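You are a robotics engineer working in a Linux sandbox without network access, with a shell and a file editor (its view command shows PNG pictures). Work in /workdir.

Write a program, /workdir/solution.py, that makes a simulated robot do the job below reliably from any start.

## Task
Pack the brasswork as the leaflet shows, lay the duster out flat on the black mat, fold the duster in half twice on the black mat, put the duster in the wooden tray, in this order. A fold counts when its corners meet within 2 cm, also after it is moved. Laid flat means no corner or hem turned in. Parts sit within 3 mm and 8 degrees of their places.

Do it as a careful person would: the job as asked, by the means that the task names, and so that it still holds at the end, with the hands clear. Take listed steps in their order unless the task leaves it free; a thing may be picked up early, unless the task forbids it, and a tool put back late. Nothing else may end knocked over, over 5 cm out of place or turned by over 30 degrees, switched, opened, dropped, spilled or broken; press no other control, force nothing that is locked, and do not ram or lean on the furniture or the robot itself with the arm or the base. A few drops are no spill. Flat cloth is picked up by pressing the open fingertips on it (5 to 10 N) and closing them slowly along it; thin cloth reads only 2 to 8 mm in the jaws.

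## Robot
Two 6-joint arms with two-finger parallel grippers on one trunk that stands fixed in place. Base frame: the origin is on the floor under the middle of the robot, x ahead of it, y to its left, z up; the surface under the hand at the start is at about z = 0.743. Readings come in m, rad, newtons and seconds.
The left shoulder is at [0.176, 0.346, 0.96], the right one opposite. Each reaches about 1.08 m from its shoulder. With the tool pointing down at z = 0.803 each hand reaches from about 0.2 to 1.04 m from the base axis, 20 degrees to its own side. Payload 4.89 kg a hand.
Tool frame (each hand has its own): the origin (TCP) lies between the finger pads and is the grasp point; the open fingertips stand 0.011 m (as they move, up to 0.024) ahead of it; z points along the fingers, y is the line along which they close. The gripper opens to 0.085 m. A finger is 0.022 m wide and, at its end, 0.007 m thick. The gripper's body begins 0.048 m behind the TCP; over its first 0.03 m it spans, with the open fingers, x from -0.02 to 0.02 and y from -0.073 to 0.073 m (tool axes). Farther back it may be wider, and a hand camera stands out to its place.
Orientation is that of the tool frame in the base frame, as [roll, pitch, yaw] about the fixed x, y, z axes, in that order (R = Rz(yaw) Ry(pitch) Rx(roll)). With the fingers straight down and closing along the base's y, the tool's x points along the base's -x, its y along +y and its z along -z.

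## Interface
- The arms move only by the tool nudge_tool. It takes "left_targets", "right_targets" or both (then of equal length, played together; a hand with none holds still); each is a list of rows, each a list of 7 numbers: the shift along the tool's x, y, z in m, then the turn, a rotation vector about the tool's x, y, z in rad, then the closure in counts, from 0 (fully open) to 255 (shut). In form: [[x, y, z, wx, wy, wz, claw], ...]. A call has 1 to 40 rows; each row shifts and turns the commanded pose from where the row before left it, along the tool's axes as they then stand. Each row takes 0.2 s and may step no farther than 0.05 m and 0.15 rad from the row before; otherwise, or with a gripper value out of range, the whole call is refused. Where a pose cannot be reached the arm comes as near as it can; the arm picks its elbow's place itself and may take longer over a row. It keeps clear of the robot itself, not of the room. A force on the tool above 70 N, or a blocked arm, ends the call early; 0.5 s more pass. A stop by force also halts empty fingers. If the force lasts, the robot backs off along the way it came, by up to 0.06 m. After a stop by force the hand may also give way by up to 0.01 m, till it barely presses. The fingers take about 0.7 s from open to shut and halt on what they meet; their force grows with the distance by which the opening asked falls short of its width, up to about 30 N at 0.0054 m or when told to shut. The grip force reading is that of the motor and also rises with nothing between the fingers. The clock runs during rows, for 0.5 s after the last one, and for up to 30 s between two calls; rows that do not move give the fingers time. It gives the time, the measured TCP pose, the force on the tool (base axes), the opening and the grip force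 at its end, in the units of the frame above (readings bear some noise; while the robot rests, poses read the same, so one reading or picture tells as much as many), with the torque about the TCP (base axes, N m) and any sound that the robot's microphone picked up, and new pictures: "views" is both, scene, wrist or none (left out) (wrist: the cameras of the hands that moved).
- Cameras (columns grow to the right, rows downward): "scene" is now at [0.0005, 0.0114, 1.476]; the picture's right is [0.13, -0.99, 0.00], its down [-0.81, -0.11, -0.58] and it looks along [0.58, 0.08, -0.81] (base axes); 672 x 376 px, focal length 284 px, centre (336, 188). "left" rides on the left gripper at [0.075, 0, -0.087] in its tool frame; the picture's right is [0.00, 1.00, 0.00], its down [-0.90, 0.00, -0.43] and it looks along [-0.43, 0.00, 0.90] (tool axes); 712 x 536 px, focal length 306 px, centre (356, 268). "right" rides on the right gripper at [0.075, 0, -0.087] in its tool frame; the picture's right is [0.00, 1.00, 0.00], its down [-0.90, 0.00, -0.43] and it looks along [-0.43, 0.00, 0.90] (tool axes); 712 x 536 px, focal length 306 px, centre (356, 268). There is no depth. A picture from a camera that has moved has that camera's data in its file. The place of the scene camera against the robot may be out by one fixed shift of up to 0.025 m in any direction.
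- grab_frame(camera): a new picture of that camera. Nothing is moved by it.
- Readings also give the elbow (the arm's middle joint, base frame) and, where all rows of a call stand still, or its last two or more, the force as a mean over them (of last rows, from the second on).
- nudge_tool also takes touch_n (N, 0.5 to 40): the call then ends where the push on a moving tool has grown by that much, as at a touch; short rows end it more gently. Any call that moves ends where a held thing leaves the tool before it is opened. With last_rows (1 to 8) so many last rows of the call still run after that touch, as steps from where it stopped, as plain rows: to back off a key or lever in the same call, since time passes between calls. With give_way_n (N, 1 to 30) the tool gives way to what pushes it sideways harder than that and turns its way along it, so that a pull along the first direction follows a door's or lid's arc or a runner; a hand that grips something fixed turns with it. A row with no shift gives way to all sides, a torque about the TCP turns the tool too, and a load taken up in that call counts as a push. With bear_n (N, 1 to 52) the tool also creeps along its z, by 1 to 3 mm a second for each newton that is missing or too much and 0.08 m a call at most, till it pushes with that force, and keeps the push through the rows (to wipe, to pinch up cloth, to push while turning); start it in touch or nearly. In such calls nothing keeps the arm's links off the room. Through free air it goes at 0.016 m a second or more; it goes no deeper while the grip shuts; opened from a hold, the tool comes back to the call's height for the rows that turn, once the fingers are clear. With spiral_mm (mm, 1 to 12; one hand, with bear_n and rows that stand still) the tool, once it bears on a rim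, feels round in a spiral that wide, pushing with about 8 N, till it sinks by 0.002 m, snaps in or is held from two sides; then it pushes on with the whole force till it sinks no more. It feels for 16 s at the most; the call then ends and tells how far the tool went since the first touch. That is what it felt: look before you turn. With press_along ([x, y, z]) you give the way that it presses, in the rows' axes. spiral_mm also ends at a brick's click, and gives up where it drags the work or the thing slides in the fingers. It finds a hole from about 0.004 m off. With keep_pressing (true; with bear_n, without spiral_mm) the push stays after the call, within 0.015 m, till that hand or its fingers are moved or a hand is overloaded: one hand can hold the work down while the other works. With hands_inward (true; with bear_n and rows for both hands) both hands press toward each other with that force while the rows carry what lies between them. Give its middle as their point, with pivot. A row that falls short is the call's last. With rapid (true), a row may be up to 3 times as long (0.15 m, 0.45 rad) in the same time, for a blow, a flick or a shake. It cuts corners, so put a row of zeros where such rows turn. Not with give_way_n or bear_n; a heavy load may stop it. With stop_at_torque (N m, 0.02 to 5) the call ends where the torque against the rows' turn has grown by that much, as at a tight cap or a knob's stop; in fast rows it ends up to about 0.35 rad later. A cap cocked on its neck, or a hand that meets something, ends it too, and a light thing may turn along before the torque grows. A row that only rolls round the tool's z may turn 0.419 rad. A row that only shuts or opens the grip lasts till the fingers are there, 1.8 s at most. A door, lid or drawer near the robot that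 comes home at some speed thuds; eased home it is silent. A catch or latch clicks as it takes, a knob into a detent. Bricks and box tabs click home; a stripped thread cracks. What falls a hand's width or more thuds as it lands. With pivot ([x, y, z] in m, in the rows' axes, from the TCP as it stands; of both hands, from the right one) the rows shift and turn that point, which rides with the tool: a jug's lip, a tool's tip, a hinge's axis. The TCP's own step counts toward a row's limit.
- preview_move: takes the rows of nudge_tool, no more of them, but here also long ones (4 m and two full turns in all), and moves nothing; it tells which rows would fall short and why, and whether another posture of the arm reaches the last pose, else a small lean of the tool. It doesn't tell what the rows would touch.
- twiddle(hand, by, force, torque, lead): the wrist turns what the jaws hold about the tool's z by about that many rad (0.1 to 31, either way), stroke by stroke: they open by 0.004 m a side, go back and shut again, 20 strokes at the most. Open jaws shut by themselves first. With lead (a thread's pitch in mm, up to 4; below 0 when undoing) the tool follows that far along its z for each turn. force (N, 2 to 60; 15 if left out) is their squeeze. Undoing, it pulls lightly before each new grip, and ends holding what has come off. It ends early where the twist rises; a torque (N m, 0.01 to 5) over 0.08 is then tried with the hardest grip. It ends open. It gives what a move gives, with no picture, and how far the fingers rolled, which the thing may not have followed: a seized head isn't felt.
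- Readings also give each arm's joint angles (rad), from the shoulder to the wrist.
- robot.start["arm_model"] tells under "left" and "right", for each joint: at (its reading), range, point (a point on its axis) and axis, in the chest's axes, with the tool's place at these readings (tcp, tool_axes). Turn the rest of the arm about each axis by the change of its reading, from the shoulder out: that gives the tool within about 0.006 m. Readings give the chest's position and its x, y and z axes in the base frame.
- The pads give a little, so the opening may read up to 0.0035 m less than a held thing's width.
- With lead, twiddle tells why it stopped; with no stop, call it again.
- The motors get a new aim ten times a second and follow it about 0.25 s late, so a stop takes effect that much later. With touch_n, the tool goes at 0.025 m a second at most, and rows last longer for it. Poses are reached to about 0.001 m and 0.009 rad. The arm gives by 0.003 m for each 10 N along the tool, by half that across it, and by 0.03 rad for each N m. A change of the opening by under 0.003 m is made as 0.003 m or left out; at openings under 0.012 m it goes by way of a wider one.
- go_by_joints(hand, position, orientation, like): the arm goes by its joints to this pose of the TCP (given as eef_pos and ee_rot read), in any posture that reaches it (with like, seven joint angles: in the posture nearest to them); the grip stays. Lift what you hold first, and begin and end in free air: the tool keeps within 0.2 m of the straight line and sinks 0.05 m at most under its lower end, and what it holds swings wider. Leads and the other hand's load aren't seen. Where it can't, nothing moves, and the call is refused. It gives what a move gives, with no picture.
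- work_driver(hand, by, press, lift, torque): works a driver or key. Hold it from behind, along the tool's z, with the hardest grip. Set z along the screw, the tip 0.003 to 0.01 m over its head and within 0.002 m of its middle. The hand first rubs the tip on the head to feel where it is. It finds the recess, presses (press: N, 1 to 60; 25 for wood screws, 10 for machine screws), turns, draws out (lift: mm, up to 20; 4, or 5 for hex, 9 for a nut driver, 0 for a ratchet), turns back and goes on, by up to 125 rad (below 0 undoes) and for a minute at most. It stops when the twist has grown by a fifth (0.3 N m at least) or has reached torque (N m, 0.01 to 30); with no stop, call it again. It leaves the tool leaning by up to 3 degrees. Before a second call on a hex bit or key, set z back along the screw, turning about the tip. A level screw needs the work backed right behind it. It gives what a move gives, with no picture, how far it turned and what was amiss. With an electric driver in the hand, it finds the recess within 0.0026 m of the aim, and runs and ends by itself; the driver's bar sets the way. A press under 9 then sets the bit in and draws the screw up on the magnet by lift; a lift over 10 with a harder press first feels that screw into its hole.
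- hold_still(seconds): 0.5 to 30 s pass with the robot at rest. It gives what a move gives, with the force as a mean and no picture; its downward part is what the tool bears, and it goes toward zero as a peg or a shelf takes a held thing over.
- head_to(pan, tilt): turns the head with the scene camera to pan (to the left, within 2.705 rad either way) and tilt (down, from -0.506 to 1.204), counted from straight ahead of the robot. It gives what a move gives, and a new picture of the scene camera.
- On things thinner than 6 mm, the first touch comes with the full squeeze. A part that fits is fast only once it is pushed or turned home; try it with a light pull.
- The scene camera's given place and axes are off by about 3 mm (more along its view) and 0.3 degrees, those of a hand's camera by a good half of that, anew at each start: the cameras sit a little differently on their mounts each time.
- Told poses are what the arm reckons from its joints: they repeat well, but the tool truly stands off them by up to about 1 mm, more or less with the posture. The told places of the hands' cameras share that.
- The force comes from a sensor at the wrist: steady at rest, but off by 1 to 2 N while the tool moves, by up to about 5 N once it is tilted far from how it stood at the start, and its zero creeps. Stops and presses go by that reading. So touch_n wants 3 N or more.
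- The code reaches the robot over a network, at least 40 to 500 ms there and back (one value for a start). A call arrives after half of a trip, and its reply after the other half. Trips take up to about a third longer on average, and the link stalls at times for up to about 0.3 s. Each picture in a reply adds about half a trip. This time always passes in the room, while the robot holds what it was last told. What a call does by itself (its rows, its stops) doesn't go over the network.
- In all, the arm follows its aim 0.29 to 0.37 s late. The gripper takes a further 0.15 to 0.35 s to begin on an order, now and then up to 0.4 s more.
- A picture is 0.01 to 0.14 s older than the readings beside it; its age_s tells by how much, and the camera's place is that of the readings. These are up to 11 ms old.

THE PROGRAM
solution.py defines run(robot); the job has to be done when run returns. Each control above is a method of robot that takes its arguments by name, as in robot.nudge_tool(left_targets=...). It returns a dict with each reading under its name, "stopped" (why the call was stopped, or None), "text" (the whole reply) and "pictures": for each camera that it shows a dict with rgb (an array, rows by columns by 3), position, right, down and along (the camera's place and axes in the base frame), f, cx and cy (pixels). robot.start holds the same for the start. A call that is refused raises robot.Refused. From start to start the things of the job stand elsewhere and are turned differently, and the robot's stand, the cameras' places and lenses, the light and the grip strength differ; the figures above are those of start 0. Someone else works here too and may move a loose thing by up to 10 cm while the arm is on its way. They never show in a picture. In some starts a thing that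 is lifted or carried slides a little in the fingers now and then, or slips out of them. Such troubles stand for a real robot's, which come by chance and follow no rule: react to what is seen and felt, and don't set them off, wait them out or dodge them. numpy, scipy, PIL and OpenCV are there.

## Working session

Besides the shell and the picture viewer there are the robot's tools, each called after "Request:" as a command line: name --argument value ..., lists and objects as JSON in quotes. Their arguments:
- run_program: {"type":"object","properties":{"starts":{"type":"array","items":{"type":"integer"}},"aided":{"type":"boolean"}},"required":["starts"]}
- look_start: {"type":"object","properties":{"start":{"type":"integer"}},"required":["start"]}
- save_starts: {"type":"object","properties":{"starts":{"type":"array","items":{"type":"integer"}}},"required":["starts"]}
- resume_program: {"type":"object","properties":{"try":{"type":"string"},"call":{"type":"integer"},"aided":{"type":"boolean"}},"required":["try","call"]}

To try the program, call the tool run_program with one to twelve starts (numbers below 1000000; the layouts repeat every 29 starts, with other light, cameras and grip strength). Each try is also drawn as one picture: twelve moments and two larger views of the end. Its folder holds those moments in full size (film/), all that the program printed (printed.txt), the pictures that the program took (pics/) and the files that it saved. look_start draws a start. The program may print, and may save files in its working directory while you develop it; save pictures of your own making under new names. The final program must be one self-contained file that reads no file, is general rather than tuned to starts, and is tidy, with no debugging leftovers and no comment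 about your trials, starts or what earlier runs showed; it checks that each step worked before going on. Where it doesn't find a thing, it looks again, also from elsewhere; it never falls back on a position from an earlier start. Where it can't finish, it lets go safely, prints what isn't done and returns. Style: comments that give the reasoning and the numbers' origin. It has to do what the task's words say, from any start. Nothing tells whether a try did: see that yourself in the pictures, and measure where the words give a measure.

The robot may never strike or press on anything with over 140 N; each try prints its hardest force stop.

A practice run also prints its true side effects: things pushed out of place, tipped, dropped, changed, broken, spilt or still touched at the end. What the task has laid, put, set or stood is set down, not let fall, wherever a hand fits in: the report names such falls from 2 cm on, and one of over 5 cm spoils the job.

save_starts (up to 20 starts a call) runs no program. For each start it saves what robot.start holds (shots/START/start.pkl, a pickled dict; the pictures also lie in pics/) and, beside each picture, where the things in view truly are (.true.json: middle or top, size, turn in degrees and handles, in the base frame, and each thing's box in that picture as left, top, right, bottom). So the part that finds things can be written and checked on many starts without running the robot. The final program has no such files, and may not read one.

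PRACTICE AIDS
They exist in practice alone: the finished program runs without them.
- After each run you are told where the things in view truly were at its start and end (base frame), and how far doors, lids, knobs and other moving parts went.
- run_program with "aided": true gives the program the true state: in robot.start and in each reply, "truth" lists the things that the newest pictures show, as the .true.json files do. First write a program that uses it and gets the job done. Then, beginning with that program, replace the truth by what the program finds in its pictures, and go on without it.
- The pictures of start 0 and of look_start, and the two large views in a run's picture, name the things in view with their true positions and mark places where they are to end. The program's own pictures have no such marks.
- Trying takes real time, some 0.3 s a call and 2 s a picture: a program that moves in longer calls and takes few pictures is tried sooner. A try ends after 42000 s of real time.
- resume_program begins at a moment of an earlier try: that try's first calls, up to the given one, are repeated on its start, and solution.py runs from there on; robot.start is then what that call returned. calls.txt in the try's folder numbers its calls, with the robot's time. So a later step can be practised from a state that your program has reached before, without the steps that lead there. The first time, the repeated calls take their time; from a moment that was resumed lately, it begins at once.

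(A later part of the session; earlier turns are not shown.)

```bash
cd /workdir && ls dev src && cat src/f_duster.py
```

```text
dev:
bal.py
bal2.py
base0.py
br.sh
build.sh
cl.py
drg.py
e1.py
e10.py
e11.py
e12.py
e13.py
e2.py
e3.py
e4.py
e5.py
e6.py
e7.py
e8.py
e9.py
endc.py
f1.py
f2.py
fix.py
folds.sh
geo.py
harness.py
ins.py
it.py
last.sh
lay.py
lib.py
logwrap.py
m.png
m2.png
mc.py
mc2.py
miss.py
mk.sh
mock.py
mont.py
off.py
p1.py
p2.py
p3.py
p4.py
pk.py
pk2.py
rel.py
res.py
seq.py
sheet.py
sheet0.png
sheet1.png
sheet2.png
sheet3.png
sheet4.png
show.sh
stat.py
stat2.py
stat3.py
steps.py
stw.py
stw2.py
stw3.py
stw4.py
t.py
t2.py
t3.py
t4.py
t5.py
t6.py
t7.py
tags.py
tips.py
tk.py
tk1.py
tk2.py
tows.sh
trim.py
v1.py
v2.py
v3.py
v4.py
v5.py
v6.py
v7.py
vv.py
wr.py
x0.py
x1.py

src:
a_core.py
b_see.py
c_shapes.py
d_brass.py
e_outline.py
f_duster.py
g_run.py


# ----------------------------------------------------------------------- handling the duster

PRESS_N = 7        # within the 5 to 10 N at which the fingertips hold cloth
OVER_Z = 0.84      # with the TCP this high the fingertips pass over the tray and a rumpled duster
LAYER = 0.0017     # what a layer of cloth measures under a fingertip
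TRAY_Z = 0.745     # the tray's floor
EVEN = 0.018       # corners that look closer than this in the tray are left alone
STILL = [0] * 6
INNER, OUTER = 1, -1
# The left, near, far and right edge, each by its ends for the left hand and for the right.
EDGES = [[NEAR_LEFT, FAR_LEFT], [NEAR_LEFT, NEAR_RIGHT], [FAR_LEFT, FAR_RIGHT], [NEAR_RIGHT, FAR_RIGHT]]


@dataclass
class Gather:
    """How an edge of the duster is taken: the inner finger pins the cloth, the outer one sweeps the edge up to it."""
    tab: float    # from the edge to the pin: the pad's length, and more for the bulge of a fold
    drop: float   # the outer finger stands lower by about the pressed cloth's thickness, so that both bear
    force: float  # shared by the two fingertips
    eased: float  # the opening from which the push is eased; more layers jam sooner, a round edge doesn't
    lead: float   # the pin first draws the top layer in this far, which bares the lower one's edge


SINGLE = Gather(tab=0.035, drop=0.0015, force=12, eased=0.013, lead=0.0)
DOUBLE = Gather(tab=0.043, drop=0.001, force=12, eased=0.023, lead=0.005)
THICK = Gather(tab=0.065, drop=0.0036, force=14, eased=0.0, lead=0.0)


@dataclass
class Fold:
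    """How the hands carry two corners over to two others. Pairs are for the right hand and the left."""
    gather: Gather
    corners: tuple  # (from, to)
    along: tuple    # how far from its corner a hand takes the edge
    deeper: tuple   # where the first fold stands high, the edge looks this much farther out than it is
    short: tuple    # it stops this far short, since the edge springs forward when it is let go
    pitch: tuple    # keeps the wrists apart where the hands are close
    arc: float      # the way's height: about half the length that is carried, so that the rest lies still
    low: float      # the fingertips end at this height, just clear of the layers under them
    gap: float      # the opening that lets the edge out
    stagger: float  # the top layer is laid this far to the left


# The stagger bares the lower layer's edge, so that a finger catches both for the second fold. It also
# makes up for the longer way that the outer layer then takes round that fold.
HALF = Fold(SINGLE, ((FAR_RIGHT, NEAR_RIGHT), (FAR_LEFT, NEAR_LEFT)), along=(0.07, 0.07), deeper=(0.0, 0.0),
            short=(0.008, 0.001), pitch=(0.0, 0.0), arc=0.085, low=0.01, gap=0.035, stagger=0.007)
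QUARTER = Fold(DOUBLE, ((NEAR_RIGHT, NEAR_LEFT), (FAR_RIGHT, FAR_LEFT)), along=(0.06, 0.025), deeper=(0.0, 0.005),
               short=(-0.002, -0.002), pitch=(0.32, -0.26), arc=0.11, low=0.014, gap=0.045, stagger=0.0)


@dataclass
class Hold:
    """Where a hand holds an edge."""
    hand: str
    pin: np.ndarray     # where the inner finger stands
    inward: np.ndarray  # from the edge into the cloth
    pitch: float        # keeps two hands' wrists apart

    def pose(self, tip, gap, lean, finger=INNER):
        """The tool's pose with this finger's tip at tip and the wrist leaning inward by lean."""
        middle = heading(self.hand, self.pin)
        yaw = middle + wrap(bearing(self.inward) + np.pi / 2 - middle, np.pi)
        rotation = Rotation.from_rotvec(np.cross(UP, at(self.inward, 0)) * lean) * down(yaw, self.pitch)
        side = finger * np.sign(rotation.apply([0, 1, 0])[:2] @ self.inward)
        height = tip[2] - fingertip(rotation, gap, side)[2]
        return at(tip - rotation.apply([0, side * gap / 2, tip_length(gap)]), height), rotation

    def astride(self, gap, drop, z=MAT_Z):
        """The tool's pose with the outer finger at height z, and the inner one on its pin, higher by drop."""
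        return self.pose(at(self.pin, z + drop), gap, -min(drop / (gap + 0.007), 0.25))


class Duster:
    """Both hands lay the duster on the mat and fold it; the right one takes it to the tray."""

    def __init__(self, arms):
        self.arms = arms
        self.mat = None
        self.tray = None
        self.doubts = []  # what was measured outside the task's limits

    # Looking

    def parked(self, hand):
        side = 0.40 if hand == LEFT else -0.44
        return at([max(self.mat.foot[0] - 0.05, 0.5), self.mat.foot[1] + side], 1.0), down()

    def stand(self, hand, position, rotation):
        """Brings the open hand to this pose and the other one out of its way; returns whether it could."""
        goals = {own: (position, rotation) if own == hand else self.parked(own)
                 for own in ((LEFT, RIGHT) if self.mat else (hand,))}
        self.arms.claw[hand] = 0
        return self.arms.withdraw(goals, CLEAR_Z) is None

    def look_at(self, hand, xy, half):
        """A picture that takes in half on either side of xy along x."""
        for pitch in (0.15, -0.1, -0.3):  # the later ones keep the arm farther from the body
            # Over the fingers, an upright hand's camera sees from 0.27 rad behind to 0.58 ahead of straight down.
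            near, far = np.tan(pitch + np.array([-0.27, 0.58]))
            rotation = down(0, pitch)
            position = at(xy, CLOTH_Z) + half / (far - near) * np.array([-near - far, 0, 2.04]) - rotation.apply(CAMERA)
            while spare_reach(hand, position, rotation) < 0.015 and np.linalg.norm(position[:2] - ARM_AXIS[hand]) > 0.6:
                position += [-0.003, 0.01 * np.sign(ARM_AXIS[hand][1] - position[1]), 0]
            if spare_reach(hand, position, rotation) > 0.015 and self.stand(hand, position, rotation):
                break
        return self.arms.look(hand)

    def look_close(self, xy, outward):
        """A close picture of a corner from outside it, from where each layer's edge shows as a dark line."""
        for pitch, hand in product((0.1, -0.15), (LEFT, RIGHT) if xy[1] > self.mat.foot[1] - 0.27 else (RIGHT,)):
            position, rotation = at(xy - 0.01 * outward, MAT_Z + 0.065), down(bearing(-outward), pitch)
            if spare_reach(hand, position, rotation) > 0.03 and self.stand(hand, position, rotation):
                return self.arms.look(hand)
        raise Trouble("no hand gets over the duster's corner")

    def locate(self, hand, kind, half, places):
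        """Finds the mat or the tray from one of these places, and measures it from where all of it shows."""
        yaws = np.radians(np.arange(-40, 41, 5))
        for xy in places:
            for _ in range(2):
                view = self.look_at(hand, xy, half[0] + 0.04)
                thing = find_flat(view, kind, yaws)
                if thing is None:
                    break
                border = thing.foot + thing.rotation.apply(np.c_[SQUARE * (half + 0.01), np.zeros(4)])
                if thing.match > 0.6 and view.shows(border):
                    return thing
                xy = thing.foot
        raise Trouble(f"the {kind.name} is not to be seen")

    def find_tray(self):
        places = [self.mat.foot[:2] + offset for offset in ([-0.05, -0.42], [0.08, -0.42], [-0.02, -0.33])]
        self.tray = self.locate(RIGHT, TRAY, TRAY_HALF, places)

    def see(self, xy, half):
        """The duster's whole outline, looked for round xy first."""
        places = [self.mat.foot[:2] + offset for offset in ([0, 0], [0.2, -0.4], [0, -0.4], [0.2, 0])]
        for _ in range(7):
            hand = LEFT if xy[1] > self.mat.foot[1] - 0.12 else RIGHT
            outline = Outline(self.look_at(hand, xy, half))
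            found = outline.area > 0.1 * SIDE ** 2
            if found and outline.whole:
                return outline
            if not found and not places:
                break
            xy, half = outline.centre if found else places.pop(0), min(half + 0.04, 0.28)
        raise Trouble("the duster is not to be seen")

    # Sliding it with shut fingertips

    def has_room(self, hand, position, rotation):
        """In reach, with the gripper's knuckles clear of the leaflet behind the mat's left part, and the
        wrist clear of the wall at the bench's right end."""
        knuckles, wrist = (position - back * rotation.apply(UP) - self.mat.foot for back in (0.08, 0.242))
        return (spare_reach(hand, position, rotation) > 0.012 and (knuckles[0] < 0.19 or knuckles[1] < 0.035)
                and wrist[1] > -0.52)

    def leanings(self, tracks, z):
        """Ways to hold shut fingers along {hand: points}, the best first, each as {hand: poses}.
        Upright or leading fingertips chatter, so the wrist leans ahead as far as the reach allows."""
        ways = []
        for tilt in (0.45, 0.6, 0.3):
            choices = []
            for hand, track in tracks.items():
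                choices.append([])
                for yaw in heading(hand, track[0]) + np.linspace(-2.5, 2.5, 13):
                    rotation = down(yaw, tilt)
                    poses = [(at(xy, z) - fingertip(rotation, 0.0, 0), rotation) for xy in track]
                    if all(self.has_room(hand, *pose) for pose in poses):
                        wrists = np.array([position - 0.242 * rotation.apply(UP) for position, _ in poses])
                        leading = max(toward(yaw) @ unit(track[-1] - track[0]), -0.6)
                        choices[-1].append((leading + 0.1 * abs(yaw - heading(hand, track[0])), wrists, poses))
            for own in product(*choices):
                apart = np.linalg.norm(own[0][1] - own[-1][1], axis=1).min() if len(own) > 1 else 1.0
                cost = sum(choice[0] for choice in own) + 2 * abs(tilt - 0.48) + 20 * max(0.27 - apart, 0)
                ways.append((cost, {hand: choice[2] for hand, choice in zip(tracks, own)}))
        return [poses for _, poses in sorted(ways, key=lambda way: way[0])]

    def slide(self, tracks, layers=1, force=PRESS_N, step=0.02, skim=False):
        """Presses each hand's fingertips on the cloth and draws them along {hand: points}. With skim they
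        only brush over it, and press at the end. Returns False if the arms can't get there."""
        arms = self.arms
        aside = {hand: self.parked(hand) for hand in (LEFT, RIGHT) if hand not in tracks}
        if aside:
            arms.withdraw(aside, CLEAR_Z)
        for poses in self.leanings(tracks, MAT_Z + layers * LAYER)[:24:3]:
            if arms.can({hand: [(at(own[0][0], OVER_Z), own[0][1]), *own, (at(own[-1][0], OVER_Z), None)]
                         for hand, own in poses.items()}):
                break
        else:
            return False
        arms.claw.update({hand: closure(0.012) for hand in poses})  # shut tips would pinch a pleat
        over = {hand: [(at(own[0][0], OVER_Z), own[0][1]), (own[0][0] + 0.008 * UP, None)]
                for hand, own in poses.items()}
        landing = {hand: [(position + 0.002 * UP, None) for position, _ in own] + own[-1:] if skim else own[:1]
                   for hand, own in poses.items()}
        # The last millimetres slowly: the arm's mass makes a hard knock of a quick touch.
        if not (arms.move(over) or arms.move(landing, step=step if skim else 0.002)):
            bear = dict(bear_n=force, press_along=arms.downward(next(iter(poses))))
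            arms.send({hand: [STILL + [arms.claw[hand]]] * (4 if skim else 3) for hand in poses}, **bear)
            if not skim:
                arms.move({hand: [(at(position, arms.position(hand)[2]), None) for position, _ in own[1:]]
                           for hand, own in poses.items()}, step=step, **bear)
        self.lift(poses)
        return True

    def lift(self, hands):
        self.arms.move({hand: [(at(self.arms.position(hand), OVER_Z), None)] for hand in hands}, step=0.03)

    def next_leg(self, outline, goal):
        """Where the duster goes next, and its leading corners (for the left hand and for the right).
        Cloth slides off the tray's rim but crumples against it. So it goes straight to the left
        till it is past the tray, then forward between the tray and the leaflet."""
        tray_back, tray_side = self.tray.foot[:2] + turned(SQUARE * TRAY_HALF, self.tray.yaw).max(0)
        lane = max(tray_side + 0.005 + SIDE / 2, self.mat.foot[1] - 0.11)
        if outline.corners[NEAR_RIGHT, 1] < tray_side - 0.015:
            near = outline.corners[EDGES[1], 0]
            return np.array([np.clip(tray_back + 0.03, near.mean(), near.max()) + SIDE / 2, lane]), EDGES[0]
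        if outline.centre[0] > goal[0] + 0.05:
            return np.array([goal[0], max(lane, min(outline.centre[1], goal[1]))]), EDGES[1]
        return goal, max(EDGES, key=lambda edge: DIAGONALS[edge].sum(0) @ (goal - outline.centre))

    def tow(self, outline, goal, edge):
        """Draws the duster toward goal by this edge, for as far as the fingers can go at once.
        Returns where its middle should then be."""
        shares = np.linspace(0, 1, 41)
        length = np.linalg.norm(goal - outline.centre) + abs(outline.yaw) * SIDE / 2

        def way(point):  # it is turned square over the first two thirds of the way
            offset = np.exp(-1j * outline.yaw * np.minimum(1.5 * shares, 1)) * complex(*(point - outline.centre))
            return outline.centre + np.outer(shares, goal - outline.centre) + np.c_[offset.real, offset.imag]

        def free(hand, track):
            # A pressing finger jams against the mat's 3 mm edge, so one that starts beside it stays there.
            beside = beyond(self.mat, MAT_HALF, track)
            return (((beside[0] < -0.008) | (beside > 0.02)) & (beyond(self.tray, TRAY_HALF, track) > 0.03)
                    & (np.linalg.norm(track - ARM_AXIS[hand], axis=1) < 1.02))
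        start, end = outline.corners[edge]
        outward = unit(start + end - 2 * outline.centre)
        spots = [(along, abs(inset - 0.025),
                  outline.edge(start + along / SIDE * (end - start), outward) - inset * outward)
                 for along, inset in product(np.arange(0.025, SIDE - 0.02, 0.015), (0.014, 0.028))]
        choices = {LEFT: [], RIGHT: []}
< truncated lines 349-431 >
...      rows = [[*r0.inv().apply((p1 - p0) * [1, 1, 0]), *(r0.inv() * r1).as_rotvec().clip(-0.08, 0.08), closure(gap)]
                for (p0, r0), (p1, r1), gap in zip(steps, steps[1:], gaps)]
        arms.claw[hand] = closure(gaps[-1])
        stopped = arms.send({hand: rows}, bear_n=gather.force, press_along=arms.downward(hand))
        return "force" not in (stopped or "") and arms.gap(hand) < gaps[-1] + 0.014

    def sweep(self, hold, span, gather, z=MAT_Z):
        """Sets both fingertips down span apart, and draws the outer one in as far as the push lasts."""
        arms, hand, end = self.arms, hold.hand, gather.eased
        first = replace(hold, pin=hold.pin - gather.lead * hold.inward)
        position, rotation = first.astride(span, gather.drop, z)
        arms.claw[hand] = closure(span)
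        way_in = [(at(position, OVER_Z), rotation), (position + 0.02 * UP, None), (position + 0.002 * UP, None)]
        if arms.move({hand: way_in}) or not (self.bear(first, [span] * 7, gather)
                                             and self.bear(hold, [span] * 3, gather)):
            return False
        # In short calls: the tips swing forward as they shut, and the push is set anew with each call.
        gaps = np.linspace(span, end, int(np.ceil((span - end) / (0.0045 if end else 0.0053))) + 1)[1:]
        parts = np.array_split(gaps, int(np.ceil(len(gaps) / (6 if end else 7))))
        return all(self.bear(hold, part, gather) for part in parts)

    def take(self, hold, gather):
        """Gathers the edge into the jaws; returns whether they have cloth."""
        arms, hand, eased = self.arms, hold.hand, gather.eased
        # The outer finger starts beyond the cloth, but on the mat: it would jam against the mat's edge.
        room = -beyond(self.mat, MAT_HALF, hold.pin - gather.tab * hold.inward)
        if not self.sweep(hold, gather.tab + np.clip(room - 0.004, 0.003, 0.009), gather):
            return False
        if eased:
            # For the last stretch the pads would jam the cloth on the mat. The arm gives 0.3 mm a newton,
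            # so this takes two thirds of the push off.
            arms.shift({hand: 0.0002 * gather.force * UP})
            way = arms.rotation(hand).inv().apply(at(hold.inward, 0) * (eased - 0.006) / 2 + 0.0004 * UP)
            arms.claw[hand] = closure(0.0)
            arms.send({hand: [[*way / 8, 0, 0, 0, closure(gap)] for gap in np.linspace(eased, 0.0, 9)[1:]]})
        arms.grip([hand], 0.0, rows=2)
        return self.holding([hold])

    def holding(self, holds):
        return all(0.0008 < self.arms.gap(hold.hand) < 0.015 for hold in holds)

    def let_go(self, hand):
        self.arms.grip([hand], 0.035, rows=2)
        self.lift([hand])

    def release(self, holds, tips, gap):
        """Opens away from the outer finger, which now trails: the gathered edge springs out forward."""
        self.arms.claw.update({hold.hand: closure(gap) for hold in holds})
        self.arms.move({hold.hand: [hold.pose(tip, gap, 0.0, OUTER)] for hold, tip in zip(holds, tips)},
                       step=0.006, rest=2)

    def unroll(self, holds, tips, way):
        """The trailing finger sweeps out what has stayed curled, and presses it flat."""
        arms = self.arms
        arms.move({hold.hand: [hold.pose(at(tip + along * hold.inward, MAT_Z + 0.007), arms.gap(hold.hand), -0.1, OUTER)
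                               for along in (0, way)] for hold, tip in zip(holds, tips)}, step=0.008)
        arms.send({hold.hand: [STILL + [arms.claw[hold.hand]]] * 7 for hold in holds}, bear_n=PRESS_N)

    def put_back(self, holds):
        """Lays a held edge down at its pin; it springs nearly flat as the outer finger opens."""
        arms, level = self.arms, MAT_Z + 0.009
        arms.move({hold.hand: [hold.pose(at(hold.pin, level), min(arms.gap(hold.hand), 0.04), 0.0)] for hold in holds},
                  step=0.015)
        arms.claw.update({hold.hand: closure(0.045) for hold in holds})
        arms.move({hold.hand: [hold.pose(at(hold.pin, level), 0.045, 0.0)] for hold in holds}, step=0.006, rest=2)
        self.lift([hold.hand for hold in holds])

    def left_behind(self, hold, corner, along):
        """Whether cloth still lies within 45 mm of where this corner's edge was: a layer was missed."""
        view = self.arms.look(hold.hand)
        deep, aside = np.meshgrid(np.arange(0, 0.045, 0.002), np.arange(0, 0.12, 0.002))
        points = corner + deep[..., None] * hold.inward + aside[..., None] * along
        return view.sample(view.yellow, np.dstack([points, np.full(deep.shape, CLOTH_Z)])).sum() > 20

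    # Folding

    def fold(self, outline, fold):
        """Makes this fold; returns False, with the edge back in its place, if the hands lost or missed it."""
        arms, tab, low = self.arms, fold.gather.tab, fold.low
        (a, a2), (b, b2) = (outline.corners[list(pair)] for pair in fold.corners)
        inward = unit(a2 + b2 - a - b)
        holds, ends = [], []
        for k, (hand, corner, other, target, other_target) in enumerate([(RIGHT, a, b, a2, b2), (LEFT, b, a, b2, a2)]):
            edge = outline.edge(corner + fold.along[k] * unit(other - corner), -inward)
            holds.append(Hold(hand, edge + (tab + fold.deeper[k]) * inward, inward, fold.pitch[k]))
            ends.append(target + fold.along[k] * unit(other_target - target) - inward * (tab + fold.short[k])
                        + fold.stagger * unit(b2 - a2))
        if fold is QUARTER:
            arms.withdraw({LEFT: self.parked(LEFT)}, CLEAR_Z)
        if not self.take(holds[0], fold.gather):
            self.put_back(holds[:1])
            return False
        if not self.take(holds[1], fold.gather):
            # What is put back lies rumpled. So the first hand keeps its hold while this one tries farther in.
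            self.put_back(holds[1:])
            holds[1].pin += 0.008 * inward
            ends[1] -= 0.008 * inward
            if not self.take(holds[1], replace(fold.gather, tab=tab + 0.004, drop=fold.gather.drop + 0.0007)):
                self.put_back(holds)
                return False

        def pose(hold, end, share):
            height = share * low + 0.005 * (share < 1) + fold.arc * np.sin(np.pi * share)
            return hold.pose(at(hold.pin + share * (end - hold.pin), MAT_Z + height), 0.0, -0.25 * (1 - share))

        def carry(eighths):
            arms.move({hold.hand: [pose(hold, end, k / 8) for k in eighths] for hold, end in zip(holds, ends)},
                      step=0.018)
        for stage in ([1, 2], [3, 4, 5], [6, 7, 8]):
            carry(stage)
            missed = fold is QUARTER and stage[0] == 1 and self.left_behind(holds[0], a, unit(b - a))
            if missed or not self.holding(holds):
                carry(range(stage[-1] - 1, 0, -1))
                self.put_back(holds)
                return False
        self.release(holds, [at(end, MAT_Z + low) for end in ends], fold.gap)
        if fold is HALF:  # on the second fold it would push the top layers out of line
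            self.unroll(holds, ends, tab + 0.002)
        self.lift([RIGHT, LEFT])
        return True

    def corners(self, near, outward, layers):
        """The top layer's tip and the whole stack's tip at this corner of the folded duster."""
        return layer_corners(self.look_close(near, outward), near, outward, MAT_Z + layers * LAYER)

    def drag(self, spot, way, layers, skim=False):
        """Draws the top layer this way with a touch so light that the lowest one stays on the mat."""
        hands = (LEFT, RIGHT) if spot[1] > self.mat.foot[1] - 0.05 else (RIGHT, LEFT)
        return any(self.slide({hand: [spot, spot + way]}, layers, PRESS_N if skim else 4, 0.005, skim)
                   for hand in hands)

    def judge(self, when, *corners):
        apart = max(np.linalg.norm(one - other) for one, other in product(corners, corners))
        if apart > 0.02:
            self.doubts.append(f"{when} the duster's corners are {100 * apart:.1f} cm apart")

    def see_folded(self, xy, width, half):
        """The outline of the folded duster, which has to be half as deep as the open one and this wide."""
        outline = self.see(xy, half)
        size = np.ptp(turned(outline.points, -outline.yaw), axis=0)
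        if np.abs(size - [SIDE / 2, width]).max() > 0.06:
            raise Trouble("the duster's fold has not held")
        return outline

    def fold_in_half(self, flat):
        """Folds the far edge onto the near one; returns the outline."""
        for _ in range(3):
            if self.fold(flat, HALF):
                break
            flat = self.lay_flat(flat.centre)
        else:
            raise Trouble("the fingers got no hold of the duster's far edge")
        forward, left = toward(flat.yaw), toward(flat.yaw + np.pi / 2)
        # The stagger turns the top layer, which brings its right corner toward the robot.
        for index, expected, stagger in ((NEAR_LEFT, 0.002, 0.004), (NEAR_RIGHT, -0.005, HALF.stagger)):
            under, outward = flat.corners[index], unit(flat.corners[index] - flat.centre)
            for trims_left in (2, 1, 0):
                top, _ = self.corners(under, outward, 2)
                short = (top - under) @ forward - expected
                lacking = max(stagger - (top - under) @ left, 0)
                if max(abs(short), lacking) < 0.007 or not trims_left:
                    break
                # Cloth can only be pulled: out by the corner, back from near the fold. A quarter of the way is slack.
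                self.drag(top - 0.04 * outward + (0.09 if short < -0.007 else 0) * forward,
                          1.3 * (lacking * left - short * forward), 2)
            self.judge("after the first fold", top, under)
        return self.see_folded(flat.centre - SIDE / 4 * forward, SIDE, 0.17)

    def fold_in_quarters(self, half):
        """Folds the right edge onto the left one; returns the outline."""
        for _ in range(3):
            if self.fold(half, QUARTER):
                break
            half = self.see_folded(half.centre, SIDE, 0.17)
        else:
            raise Trouble("the fingers got no hold of both layers of the duster")
        forward, left = toward(half.yaw), toward(half.yaw + np.pi / 2)
        under, outward = half.corners[NEAR_LEFT], unit(left - forward)
        for along in (0.06, 0.022):  # the jaws leave a curl in the top layer's hem
            self.drag(under + along * forward - 0.055 * left, 0.037 * left, 4, skim=True)
        for trims_left in (3, 2, 1, 0):
            top, stack = self.corners(under, outward, 4)
            # Carrying will draw the top layer back by about 8 mm, so it may stand out a little. The second
            # layer lies inside the fold, follows it for three quarters of the way and is to end within 10 mm.
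            short, lacking = (top - under) @ forward - 0.004, 0.001 - (top - under) @ left
            lacking = min(lacking, max(0.010 - (stack - under) @ left, 0) / 0.75) * (not -0.008 < lacking < 0)
            if (abs(short) < 0.007 and abs(lacking) < 0.005) or not trims_left:
                break
            way = lacking * left - 0.7 * short * forward
            self.drag(top - 0.035 * outward - (0.09 if lacking < 0 else 0) * left, way + 0.002 * unit(way), 4)
        self.judge("after the second fold", top, stack, under)
        return self.see_folded(under + SIDE / 4 * (forward - left), SIDE / 2, 0.14)

    # To the tray

    def put_in_tray(self, outline):
        for _ in range(3):
            self.find_tray()
            self.stow(outline)
            outline = self.see(self.tray.foot[:2], 0.14)
            if beyond(self.tray, TRAY_HALF, outline.centre) < -0.04:
                break
        else:
            raise Trouble("the duster is not in the tray")
        for slides_left in (2, 1, 0):
            if beyond(self.tray, TRAY_HALF, outline.points).max() < 0.0:
                break
            if not slides_left:
                raise Trouble("the duster hangs over the tray's rim")
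            way = self.tray.foot[:2] - outline.centre  # on the smooth wood it slides as a whole
            self.slide({RIGHT: [outline.centre + way / 2, outline.centre + 1.5 * way]}, 5, step=0.01)
            outline = self.see(self.tray.foot[:2], 0.14)
        outward = turned(unit(DIAGONALS[NEAR_LEFT]), outline.yaw)
        for trims_left in (2, 1, 0):
            top, stack = self.corners(outline.corners[NEAR_LEFT], outward, 5)
            if np.linalg.norm(stack - top) < EVEN or not trims_left:
                break
            self.even_up(top, stack, outline.yaw)
        self.judge("in the tray", top, stack)

    def even_up(self, top, stack, yaw):
        """The tray's wood doesn't hold the lowest layer as the mat does. So one finger pins the layers
        that stand out, and the other draws the top one up to it."""
        forward, left = toward(yaw), toward(yaw + np.pi / 2)
        way = toward(yaw + np.clip(wrap(bearing(stack - top) - yaw - np.pi / 2), 0, 0.8) + np.pi / 2)
        stroke = np.clip((stack - top) @ way - 0.006, 0.005, 0.03)
        hold = Hold(RIGHT, stack + 0.02 * forward - 0.008 * left, way, 0.0)
        self.sweep(hold, 0.022 + stroke, Gather(0.0, -0.0006, 10, 0.022, 0.0), TRAY_Z + 4 * LAYER)
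        self.lift([RIGHT])

    def stow(self, outline):
        """Draws the folded duster by its thick edge over the rim and lays it in the middle of the tray."""
        arms = self.arms
        middle = outline.corners[[NEAR_RIGHT, FAR_RIGHT]].mean(0)
        inward = unit(outline.centre - middle)
        here = Hold(RIGHT, outline.edge(middle, -inward) + THICK.tab * inward, inward, 0.0)
        # Lifted, the tab reaches about 15 mm less far than it did flat.
        inward = toward(np.pi / 2 + wrap(self.tray.yaw, np.pi / 2))
        there = Hold(RIGHT, self.tray.foot[:2] - inward * (SIDE / 4 - THICK.tab + 0.015), inward, 0.0)
        arms.withdraw({LEFT: self.parked(LEFT)}, CLEAR_Z)
        if self.take(here, THICK):
            # The jaws have more of the top layer than of the lowest, and would draw it out of line.
            # So the wrist leans over the duster before it lifts: round the sharper bend the top layer stays
            # slack. Only when the duster lies still in the tray does the wrist come upright again.
            # Stages of (hold, how far inward of its pin, height, lean); 87 mm leaves a bight over the rim.
            for stage in ([(here, 0.004, 0.008, 0.0), (here, 0.012, 0.016, 0.6)], [(here, -0.085, 0.087, 0.7)],
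                          [(there, 0.07, 0.087, 0.7), (there, 0.0, 0.022, 0.7)], [(there, 0.012, 0.017, 0.0)]):
                arms.move({RIGHT: [hold.pose(at(hold.pin + along * hold.inward, MAT_Z + height), 0.0, lean)
                                   for hold, along, height, lean in stage]}, step=0.018)
                if not self.holding([here]):
                    break
        self.let_go(RIGHT)
```

```bash
cd /workdir && cat dev/build.sh dev/cl.py dev/wr.py dev/e13.py dev/mock.py; cat src/g_run.py
```

```text
#!/bin/bash
# build.sh [experiment file]
cd /workdir
if [ -z "$1" ]; then cat src/*.py > solution.py; else cat src/*.py dev/harness.py "$@" > solution.py; fi
python -c "import ast;ast.parse(open('solution.py').read())" && python -c "import solution" && date
LAYOUTS = np.array([[0.629, -0.112, 0.891, -0.583], [0.682, -0.125, 1.02, -0.545], [0.67, -0.223, 0.964, -0.677], [0.705, -0.227, 1.088, -0.612], [0.533, -0.141, 0.921, -0.507], [0.63, -0.171, 1.027, -0.516], [0.542, -0.159, 0.946, -0.509], [0.678, -0.157, 1.016, -0.578], [0.607, -0.258, 1.045, -0.565], [0.501, -0.133, 0.878, -0.511], [0.63, -0.224, 1.047, -0.571], [0.739, -0.169, 0.979, -0.643], [0.609, -0.121, 0.961, -0.526], [0.689, -0.176, 1.036, -0.591], [0.556, -0.121, 0.971, -0.464], [0.579, -0.204, 1.041, -0.461], [0.702, -0.192, 0.934, -0.681], [0.598, -0.153, 1.027, -0.467], [0.634, -0.157, 0.967, -0.575], [0.676, -0.209, 1.114, -0.53], [0.643, -0.254, 1.057, -0.587], [0.565, -0.169, 0.906, -0.585], [0.652, -0.131, 1.044, -0.505], [0.718, -0.172, 1.054, -0.584], [0.725, -0.16, 1.064, -0.581], [0.596, -0.236, 1.001, -0.585], [0.481, -0.262, 0.965, -0.47], [0.637, -0.159, 1.074, -0.469], [0.708, -0.167, 0.923, -0.641]])

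def layout():
    C = np.array(true('duster')[0]['own_corners'])
    return int(np.linalg.norm(LAYOUTS - np.r_[C[0, :2], C[2, :2]], axis=1).argmin())
def corners(tag=''):
    d = true('duster')
    if d:
        C = np.array(d[0]['own_corners']); D = np.linalg.norm(C[:, None] - C[None], axis=2) * 1000
        s = ' '.join(str(np.round(c * 1000).astype(int).tolist()) for c in C) + ' top %s open %s' % (d[0]['top_z'], d[0]['lies_open'])
        if d[0]['lies_open'] < 0.7: s += ' MISS 03:%.0f 12:%.0f' % (D[0, 3], D[1, 2])
        if d[0]['lies_open'] < 0.4: s += ' 01:%.0f 23:%.0f max %.0f' % (D[0, 1], D[2, 3], D.max())
        print('DUSTER', tag, s.replace(', ', ',')); return C
SHOT = [0]
_look = Arms.look
def look(self, hand):
    v = _look(self, hand)
    if SHOT[0] >= 0 and getattr(self, 'save', False):
        SHOT[0] += 1; pickle.dump(dict(pic=dict(rgb=v.rgb, position=v.eye, right=v.axes[0], down=v.axes[1], along=v.axes[2], f=v.focal, cx=v.centre[0], cy=v.centre[1]), truth=TRUTH['now']), open('v%02d.pkl' % SHOT[0], 'wb'))
    return v
Arms.look = look
_see = Duster.see
def see(self, *a, **k):
    o = _see(self, *a, **k)
    print('SEE v%02d' % SHOT[0], ' '.join(str(np.round(c * 1000).astype(int).tolist()) for c in o.corners).replace(', ', ','), 'area %.3f yaw %.2f' % (o.area / SIDE ** 2, o.yaw)); corners(); return o
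Duster.see = see
_slide = Duster.slide
def slide(self, tracks, *a, **k):
    print('SLIDE', {h[0]: (np.round(t[0], 3).tolist(), np.round(t[-1], 3).tolist()) for h, t in tracks.items()}, a, k)
    r = _slide(self, tracks, *a, **k); print('SLID', r, {h[0]: np.round(self.arms.rotation(h).apply([0, 0, -1]), 2).tolist() for h in tracks}); return r
Duster.slide = slide
_send = Arms.send
def send(self, rows, **o):
    r = _send(self, rows, **o)
    return r
Arms.send = send
watch(Duster, 'locate', 'take', 'fold', 'stow')
def peek(self, holds, tag):
    for h in holds: self.arms.look(h.hand)
    corners(tag + ' v%02d' % SHOT[0])
Duster.peek = peek

def note(self, hold, tag):
    if getattr(self, 'notes', False):
        self.arms.look(hold.hand); corners('note %s %s v%02d' % (hold.hand[0], tag.replace(' ', ''), SHOT[0]))
Duster.note = note

_corners = Duster.corners
def _c(self, near, outward, layers):
    r = _corners(self, near, outward, layers); print('TIPS', layers, 'near', np.round(near * 1000), 'top', np.round(r[0] * 1000), 'stack', np.round(r[1] * 1000))
    corners('close %s v%02d' % ({2: 'one' if outward[1] < 0 else 'c3', 4: 'mat', 5: 'tray'}[layers], SHOT[0])); return r
Duster.corners = _c
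def mark(name, text):
    f = getattr(Duster, name)
    def g(self, *a):
        print(text); self.arms.save = True; return f(self, *a)
    setattr(Duster, name, g)
mark('fold_in_half', 'FLAT'); mark('fold_in_quarters', 'FOLD1'); mark('put_in_tray', 'FOLD2')
_pack = Packer.pack
def _p(self, mat):
    if BRASS_TOO: _pack(self, mat)
    print('PACKED'); self.arms.save = True
Packer.pack = _p
BRASS_TOO = False
EVEN = 0.012
_fq = Duster.fold
def _f(self, o, fold):
    r = _fq(self, o, fold); self.arms.look(RIGHT); corners('raw'); return r
Duster.fold = _f
_eu = Duster.even_up
def _e(self, *a):
    print('EVEN'); return _eu(self, *a)
Duster.even_up = _e
_run = run
@logged
def run(robot):
    print('layout', layout())
    _run(robot)
    print('DONE')
"""Kinematic stand-in with flat-shaded pictures: catches plain errors before a real try."""
import sys,os,pickle,json,glob,numpy as np,cv2
sys.path.insert(0,'/workdir'); os.makedirs('/tmp/mock',exist_ok=True); os.chdir('/tmp/mock')
import solution as S
from scipy.spatial.transform import Rotation as R
n=int(sys.argv[1]); st=pickle.load(open(f'/workdir/shots/{n}/start.pkl','rb')); T={}
for f in sorted(glob.glob(f'/workdir/shots/{n}/pics/*.true.json')):
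    d=json.load(open(f)); d=d if isinstance(d,list) else d.get('things',d)
    for t in d: T[t['name']]=t
m=np.array(T['black mat']['top']); tr=np.array((T.get('wooden tray') or {'centre':T['brass tray']['top']})['centre'])
KINDS={k.name:k for k in (S.LAMP,S.VALVE,S.CUP,S.WHISTLE)}
PARTS=[S.Thing(k,np.r_[m[:2]+o,.74],S.spin(y)) for k,o,y in ((S.LAMP,[-.15,.47],1.),(S.LAMP,[0,.55],2.5),(S.VALVE,[-.16,.38],0),(S.CUP,[-.07,.36],0),(S.CUP,[-.1,.6],0),(S.WHISTLE,[-.08,.45],0))]
HELD=[]; B=S.Thing(S.BLOCK,np.r_[m[:2]+[.035,.395],.74],S.spin(0))
def brass(s,p,r,rows):
    gap=0.085*(1-rows[-1][6]/255)
    if HELD:
        part,f,q=HELD; part.foot=p+r.apply(f); part.rotation=r*q; part.sunk=0
        if gap>part.kind.width:
            HELD.clear(); g=S.BLOCK_TOP if S.beyond(B,S.BLOCK_HALF,part.middle[:2])<0 else S.MAT_Z if abs(part.middle[1]-m[1])<.28 else .74
            if part.axis[2]>0.97:
                part.rotation=S.spin(part.yaw); part.foot[2]=g
                for i in range(6):
                    if np.linalg.norm((S.seat(B,i).foot-part.foot)[:2])<0.003: part.foot=S.seat(B,i).foot; part.sunk=.016
            else: n=S.lying(part.kind,part.middle,g,S.bearing(part.axis)); part.foot,part.rotation=n.foot,n.rotation
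            while any(o is not part and not o.sunk and np.linalg.norm((o.middle-part.middle)[:2])<0.05 for o in PARTS) and g<.75: part.foot=part.foot+[0,0.01,0]
            print('mock release',part.kind.name,part.foot,part.axis)
    else:
        for part in PARTS:
            if np.linalg.norm(part.middle-p)<0.04 and gap<part.kind.width: HELD.extend([part,r.inv().apply(part.foot-p),r.inv()*part.rotation]); break
class Robot:
    class Refused(Exception): pass
    def __init__(s):
        s.start=dict(st,truth=list(T.values())); s.s={k:v for k,v in s.start.items() if k!='pictures'}; s.cloth=np.array(T['duster']['own_corners'])[:,:2]; s.stage=0; s.s['text']=''
    def nudge_tool(s,**k):
        for h in('left','right'):
            rows=k.get(h+'_targets')
            if rows is None: continue
            assert 1<=len(rows)<=40
            p=np.array(s.s[h+'_eef_pos']); r=R.from_euler('xyz',s.s[h+'_ee_rot'])
            for w in rows:
                assert np.linalg.norm(w[:3])<=0.05 and np.linalg.norm(w[3:6])<=0.15 and 0<=w[6]<=255,w
                p=p+r.apply(w[:3]); r=r*R.from_rotvec(w[3:6])
                if S.spare_reach(h,p,r)<0: print('REACH',h,p)
            if h=='left': brass(s,p,r,rows)
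            s.s.update({h+'_eef_pos':p.tolist(),h+'_ee_rot':r.as_euler('xyz').tolist(),h+'_finger_gap':max(0.085*(1-w[6]/255),HELD[0].kind.width-.001 if HELD and h=='left' else 0.003),h+'_mean force':[0,0,0]})
        s.s['time']+=0.2*len(rows or k.get('left_targets'))+0.8; s.s['stopped']=None
        return dict(s.s,pictures={})
    def preview_move(s,**k): return dict(text='ok')
    def head_to(s,**k): return {}
    def grab_frame(s,camera):
        p=np.array(s.s[camera+'_eef_pos']); r=R.from_euler('xyz',s.s[camera+'_ee_rot'])
        pic=dict(position=p+r.apply([.075,0,-.087]),right=r.apply([0,1,0]),down=r.apply([-.903,0,-.43]),along=r.apply([-.43,0,.903]),f=306.,cx=356,cy=268,rgb=np.full((536,712,3),(82,115,92),np.uint8))
        v=S.View(pic); im=pic['rgb']
        def poly(xy,z,c): cv2.fillConvexPoly(im,np.round(v.project(np.c_[xy,np.full(len(xy),z)])*16-8).astype(np.int32),c,cv2.LINE_AA,4)
        poly(m[:2]+S.SQUARE*S.MAT_HALF,.743,(88,88,92)); poly(tr[:2]+S.SQUARE*.125,.755,(120,85,75))
        b=S.Thing(S.BLOCK,np.r_[m[:2]+[.035,.395],.74],S.spin(0)); l=S.paint(v,[b],np.zeros((536,712),np.uint8)); im[l==S.WOOD]=(130,95,85); im[l==S.HOLE]=(20,30,70)
        l=S.paint(v,sorted(PARTS,key=lambda t:-np.linalg.norm(t.middle-v.eye)),np.zeros((536,712),np.uint8)); im[l==S.BRASS]=(190,160,60); im[l==S.COPPER]=(220,150,105); im[l==S.GREY]=(110,110,110)
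        poly(s.cloth,.745,(230,190,40)); return dict(pictures={camera:pic},truth=list(dict(T,duster=dict(T['duster'],own_corners=np.c_[s.cloth,np.full(4,.744)].tolist())).values()))
rb=Robot(); c=m[:2]+[0,-.045]
def after(name,f):
    g=getattr(S.Duster,name)
    def w(*a,**k): r=g(*a,**k); f(); return r
    setattr(S.Duster,name,w)
def setc(x): rb.cloth=x
def tow(self,o,*g,_t=S.Duster.tow):
    r=_t(self,o,*g); setc(r+S.DIAGONALS*.19); return r
S.Duster.tow=tow
def fo(): rb.stage+=1; setc(c+[-.095,0]+S.DIAGONALS*[.09,.19] if rb.stage==1 else c+[-.095,.095]+S.DIAGONALS*.09)
_lb=S.Duster.left_behind; S.Duster.left_behind=lambda *a: _lb(*a) and False
after('fold',fo)
after('stow',lambda:setc(tr[:2]+S.DIAGONALS*.09))
def sl(self,t,*a,_s=S.Duster.slide,**k):
    r=_s(self,t,*a,**k)
    if a and a[0]==5: setc(rb.cloth+t['right'][-1]-t['right'][0])
    return r
S.Duster.slide=sl
S.run(rb); os.system("grep -E 'REACH|Error|Trouble|line|DONE' log.txt | tail -8 | cut -c1-200; grep -o 't=[0-9.]*' log.txt | tail -1")


# ------------------------------------------------------------------------------------- the job

def clear_hands(arms):
    """Sets down whatever a hand still holds, opens it and takes it up out of the way."""
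    for hand in (LEFT, RIGHT):
        if arms.claw[hand] == closure(0.0) and arms.gap(hand) > 0.0008:
            arms.go(hand, at(arms.position(hand), BENCH_Z + 0.02), step=0.004, touch_n=5)
        arms.grip([hand], min(arms.gap(hand) + 0.03, FULL_GAP), rows=2)
        arms.withdraw({hand: (at(arms.position(hand), max(arms.position(hand)[2], 0.95)), None)}, CLEAR_Z)


def run(robot):
    arms = Arms(robot)
    packer, duster = Packer(arms), Duster(arms)
    to_do = ["pack the brasswork", "lay the duster flat", "fold it once", "fold it again", "put it in the tray"]
    try:
        arms.go(RIGHT, [0.55, -0.35, 1.0], down())  # out of the left arm's way
        packer.calibrate()
        # The searches begin where the bench has room: the mat right of the block, the tray right of the mat.
        beside = packer.block.foot[:2] - [0.035, 0.395]
        duster.mat = duster.locate(LEFT, MAT, MAT_HALF, [beside, beside + [0.05, -0.1], beside + [-0.05, 0.1]])
        packer.pack(duster.mat)
        if not packer.missing():
            to_do.remove("pack the brasswork")
        duster.find_tray()
        outline = duster.lay_flat(duster.mat.foot[:2] + [0.22, -0.4])
        to_do.remove("lay the duster flat")
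        outline = duster.fold_in_half(outline)
        to_do.remove("fold it once")
        outline = duster.fold_in_quarters(outline)
        to_do.remove("fold it again")
        duster.put_in_tray(outline)
        to_do.remove("put it in the tray")
        arms.withdraw({RIGHT: duster.parked(RIGHT)}, CLEAR_Z)
        packer.inspect(packer.filled)  # it has to hold at the end
    except (Trouble, robot.Refused) as trouble:
        print("Stopped:", trouble)
    clear_hands(arms)
    faults = [f"not done: {step}" for step in to_do] + [f"not in the block: {name}" for name in packer.missing()]
    print("\n".join(faults + duster.doubts) or "All is done.")
```

```bash
cd /workdir && sed -n 212,305p src/f_duster.py
```

```text
    def next_leg(self, outline, goal):
        """Where the duster goes next, and its leading corners (for the left hand and for the right).
        Cloth slides off the tray's rim but crumples against it. So it goes straight to the left
        till it is past the tray, then forward between the tray and the leaflet."""
        tray_back, tray_side = self.tray.foot[:2] + turned(SQUARE * TRAY_HALF, self.tray.yaw).max(0)
        lane = max(tray_side + 0.005 + SIDE / 2, self.mat.foot[1] - 0.11)
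        if outline.corners[NEAR_RIGHT, 1] < tray_side - 0.015:
            near = outline.corners[EDGES[1], 0]
            return np.array([np.clip(tray_back + 0.03, near.mean(), near.max()) + SIDE / 2, lane]), EDGES[0]
        if outline.centre[0] > goal[0] + 0.05:
            return np.array([goal[0], max(lane, min(outline.centre[1], goal[1]))]), EDGES[1]
        return goal, max(EDGES, key=lambda edge: DIAGONALS[edge].sum(0) @ (goal - outline.centre))

    def tow(self, outline, goal, edge):
        """Draws the duster toward goal by this edge, for as far as the fingers can go at once.
        Returns where its middle should then be."""
        shares = np.linspace(0, 1, 41)
        length = np.linalg.norm(goal - outline.centre) + abs(outline.yaw) * SIDE / 2

        def way(point):  # it is turned square over the first two thirds of the way
            offset = np.exp(-1j * outline.yaw * np.minimum(1.5 * shares, 1)) * complex(*(point - outline.centre))
            return outline.centre + np.outer(shares, goal - outline.centre) + np.c_[offset.real, offset.imag]

        def free(hand, track):
            # A pressing finger jams against the mat's 3 mm edge, so one that starts beside it stays there.
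            beside = beyond(self.mat, MAT_HALF, track)
            return (((beside[0] < -0.008) | (beside > 0.02)) & (beyond(self.tray, TRAY_HALF, track) > 0.03)
                    & (np.linalg.norm(track - ARM_AXIS[hand], axis=1) < 1.02))
        start, end = outline.corners[edge]
        outward = unit(start + end - 2 * outline.centre)
        spots = [(along, abs(inset - 0.025),
                  outline.edge(start + along / SIDE * (end - start), outward) - inset * outward)
                 for along, inset in product(np.arange(0.025, SIDE - 0.02, 0.015), (0.014, 0.028))]
        choices = {LEFT: [], RIGHT: []}
        for (along, cost, spot), hand in product(spots, choices):
            share = shares[max(np.argmin(np.r_[free(hand, way(spot)), False]) - 1, 0)]
            # A leading corner that overhangs its finger by much catches on the mat and rolls under.
            if share * length > min(0.06, 0.7 * length) and (hand == RIGHT or along < 0.06):
                choices[hand].append((share, along, cost, way(spot)))
        # Two fingers near the corners keep the edge taut. One alone serves for a short way only.
        plans = [(min(left[0], right[0]), {LEFT: left, RIGHT: right}, left[1] + SIDE - right[1] + left[2] + right[2])
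                 for left, right in product(*choices.values()) if right[1] - left[1] > 0.11]
        plans += [(min(left[0], 0.09 / length), {LEFT: left}, left[1] + left[2]) for left in choices[LEFT]]
        plans.sort(key=lambda plan: 1.2 * plan[2] - plan[0] * (length + 0.1))
        for count in (2, 1):
            for share, hands, _ in [plan for plan in plans if len(plan[1]) == count][:41:8]:
                stops = np.linspace(0, 40 * share, 4).round().astype(int)
                if self.slide({hand: own[3][stops] for hand, own in hands.items()}):
                    return way(outline.centre)[stops[-1]]
        # No finger gets at the first corner. Drawn along its other diagonal, the duster lets it trail
        # out; drawn from nearer the edge's middle, it also turns toward square.
        shift = (0.07 + max(beyond(self.mat, MAT_HALF, start), 0) / 2) * unit(end - outline.centre)
        wanted = SIDE * np.clip(0.8 - outline.yaw, 0.5, 0.8)
        for _, _, spot in sorted(spots[1::2], key=lambda spot: abs(spot[0] - wanted)):
            track = spot + np.outer(shares, shift)
            if free(RIGHT, track).all() and self.slide({RIGHT: track[::20]}):
                return outline.centre + shift
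        raise Trouble("the duster lies where the hands can't draw it")

    @staticmethod
    def short_corner(outline):
        """The corner that is out of square with the other three, and the way to its proper place."""
        corners, ideal = outline.corners, DIAGONALS * SIDE / 2
        places = []
        for k in range(4):
            rest = np.arange(4) != k
            a, b = ideal[rest] - ideal[rest].mean(0), corners[rest] - corners[rest].mean(0)
            angle = np.arctan2((a[:, 0] * b[:, 1] - a[:, 1] * b[:, 0]).sum(), (a * b).sum())
            place = corners[rest].mean(0) + turned(ideal[k] - ideal[rest].mean(0), angle)
            places.append((np.linalg.norm(turned(a, angle) - b), k, place - corners[k]))
        return min(places, key=lambda place: place[0])[1:]

    @staticmethod
    def flat(outline):
        """A hem or corner turned in, or a pleat, shortens a side and takes from the area."""
        sides = np.linalg.norm(outline.corners - np.roll(outline.corners, 1, 0), axis=1)
        return sides.min() > SIDE - 0.012 and outline.area > 0.965 * SIDE ** 2

    def smooth(self, outline, inward):
        """Pulls out a pleat by the ends of the short side. Where two sides are short, a corner is turned
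        in: one that lies on top comes out when drawn outward, one that lies under when drawn inward."""
        lengths = np.array([np.linalg.norm(np.subtract(*outline.corners[edge])) for edge in EDGES])
        spots = outline.corners - 0.025 * np.array([unit(corner - outline.centre) for corner in outline.corners])
        if np.sort(lengths)[1] > SIDE - 0.014:
            left, right = spots[EDGES[lengths.argmin()]]
            way = unit(left - right) * (SIDE + 0.004 - lengths.min()) / 2
            self.slide({LEFT: [left, left + way], RIGHT: [right, right - way]}, step=0.005)
        else:
            index, missing = self.short_corner(outline)
            track = [spots[index], spots[index] + missing * (-1.5 if inward else 1)]
            self.slide({LEFT if index in (NEAR_LEFT, FAR_LEFT) else RIGHT: track}, step=0.01)

    def lay_flat(self, xy):
```

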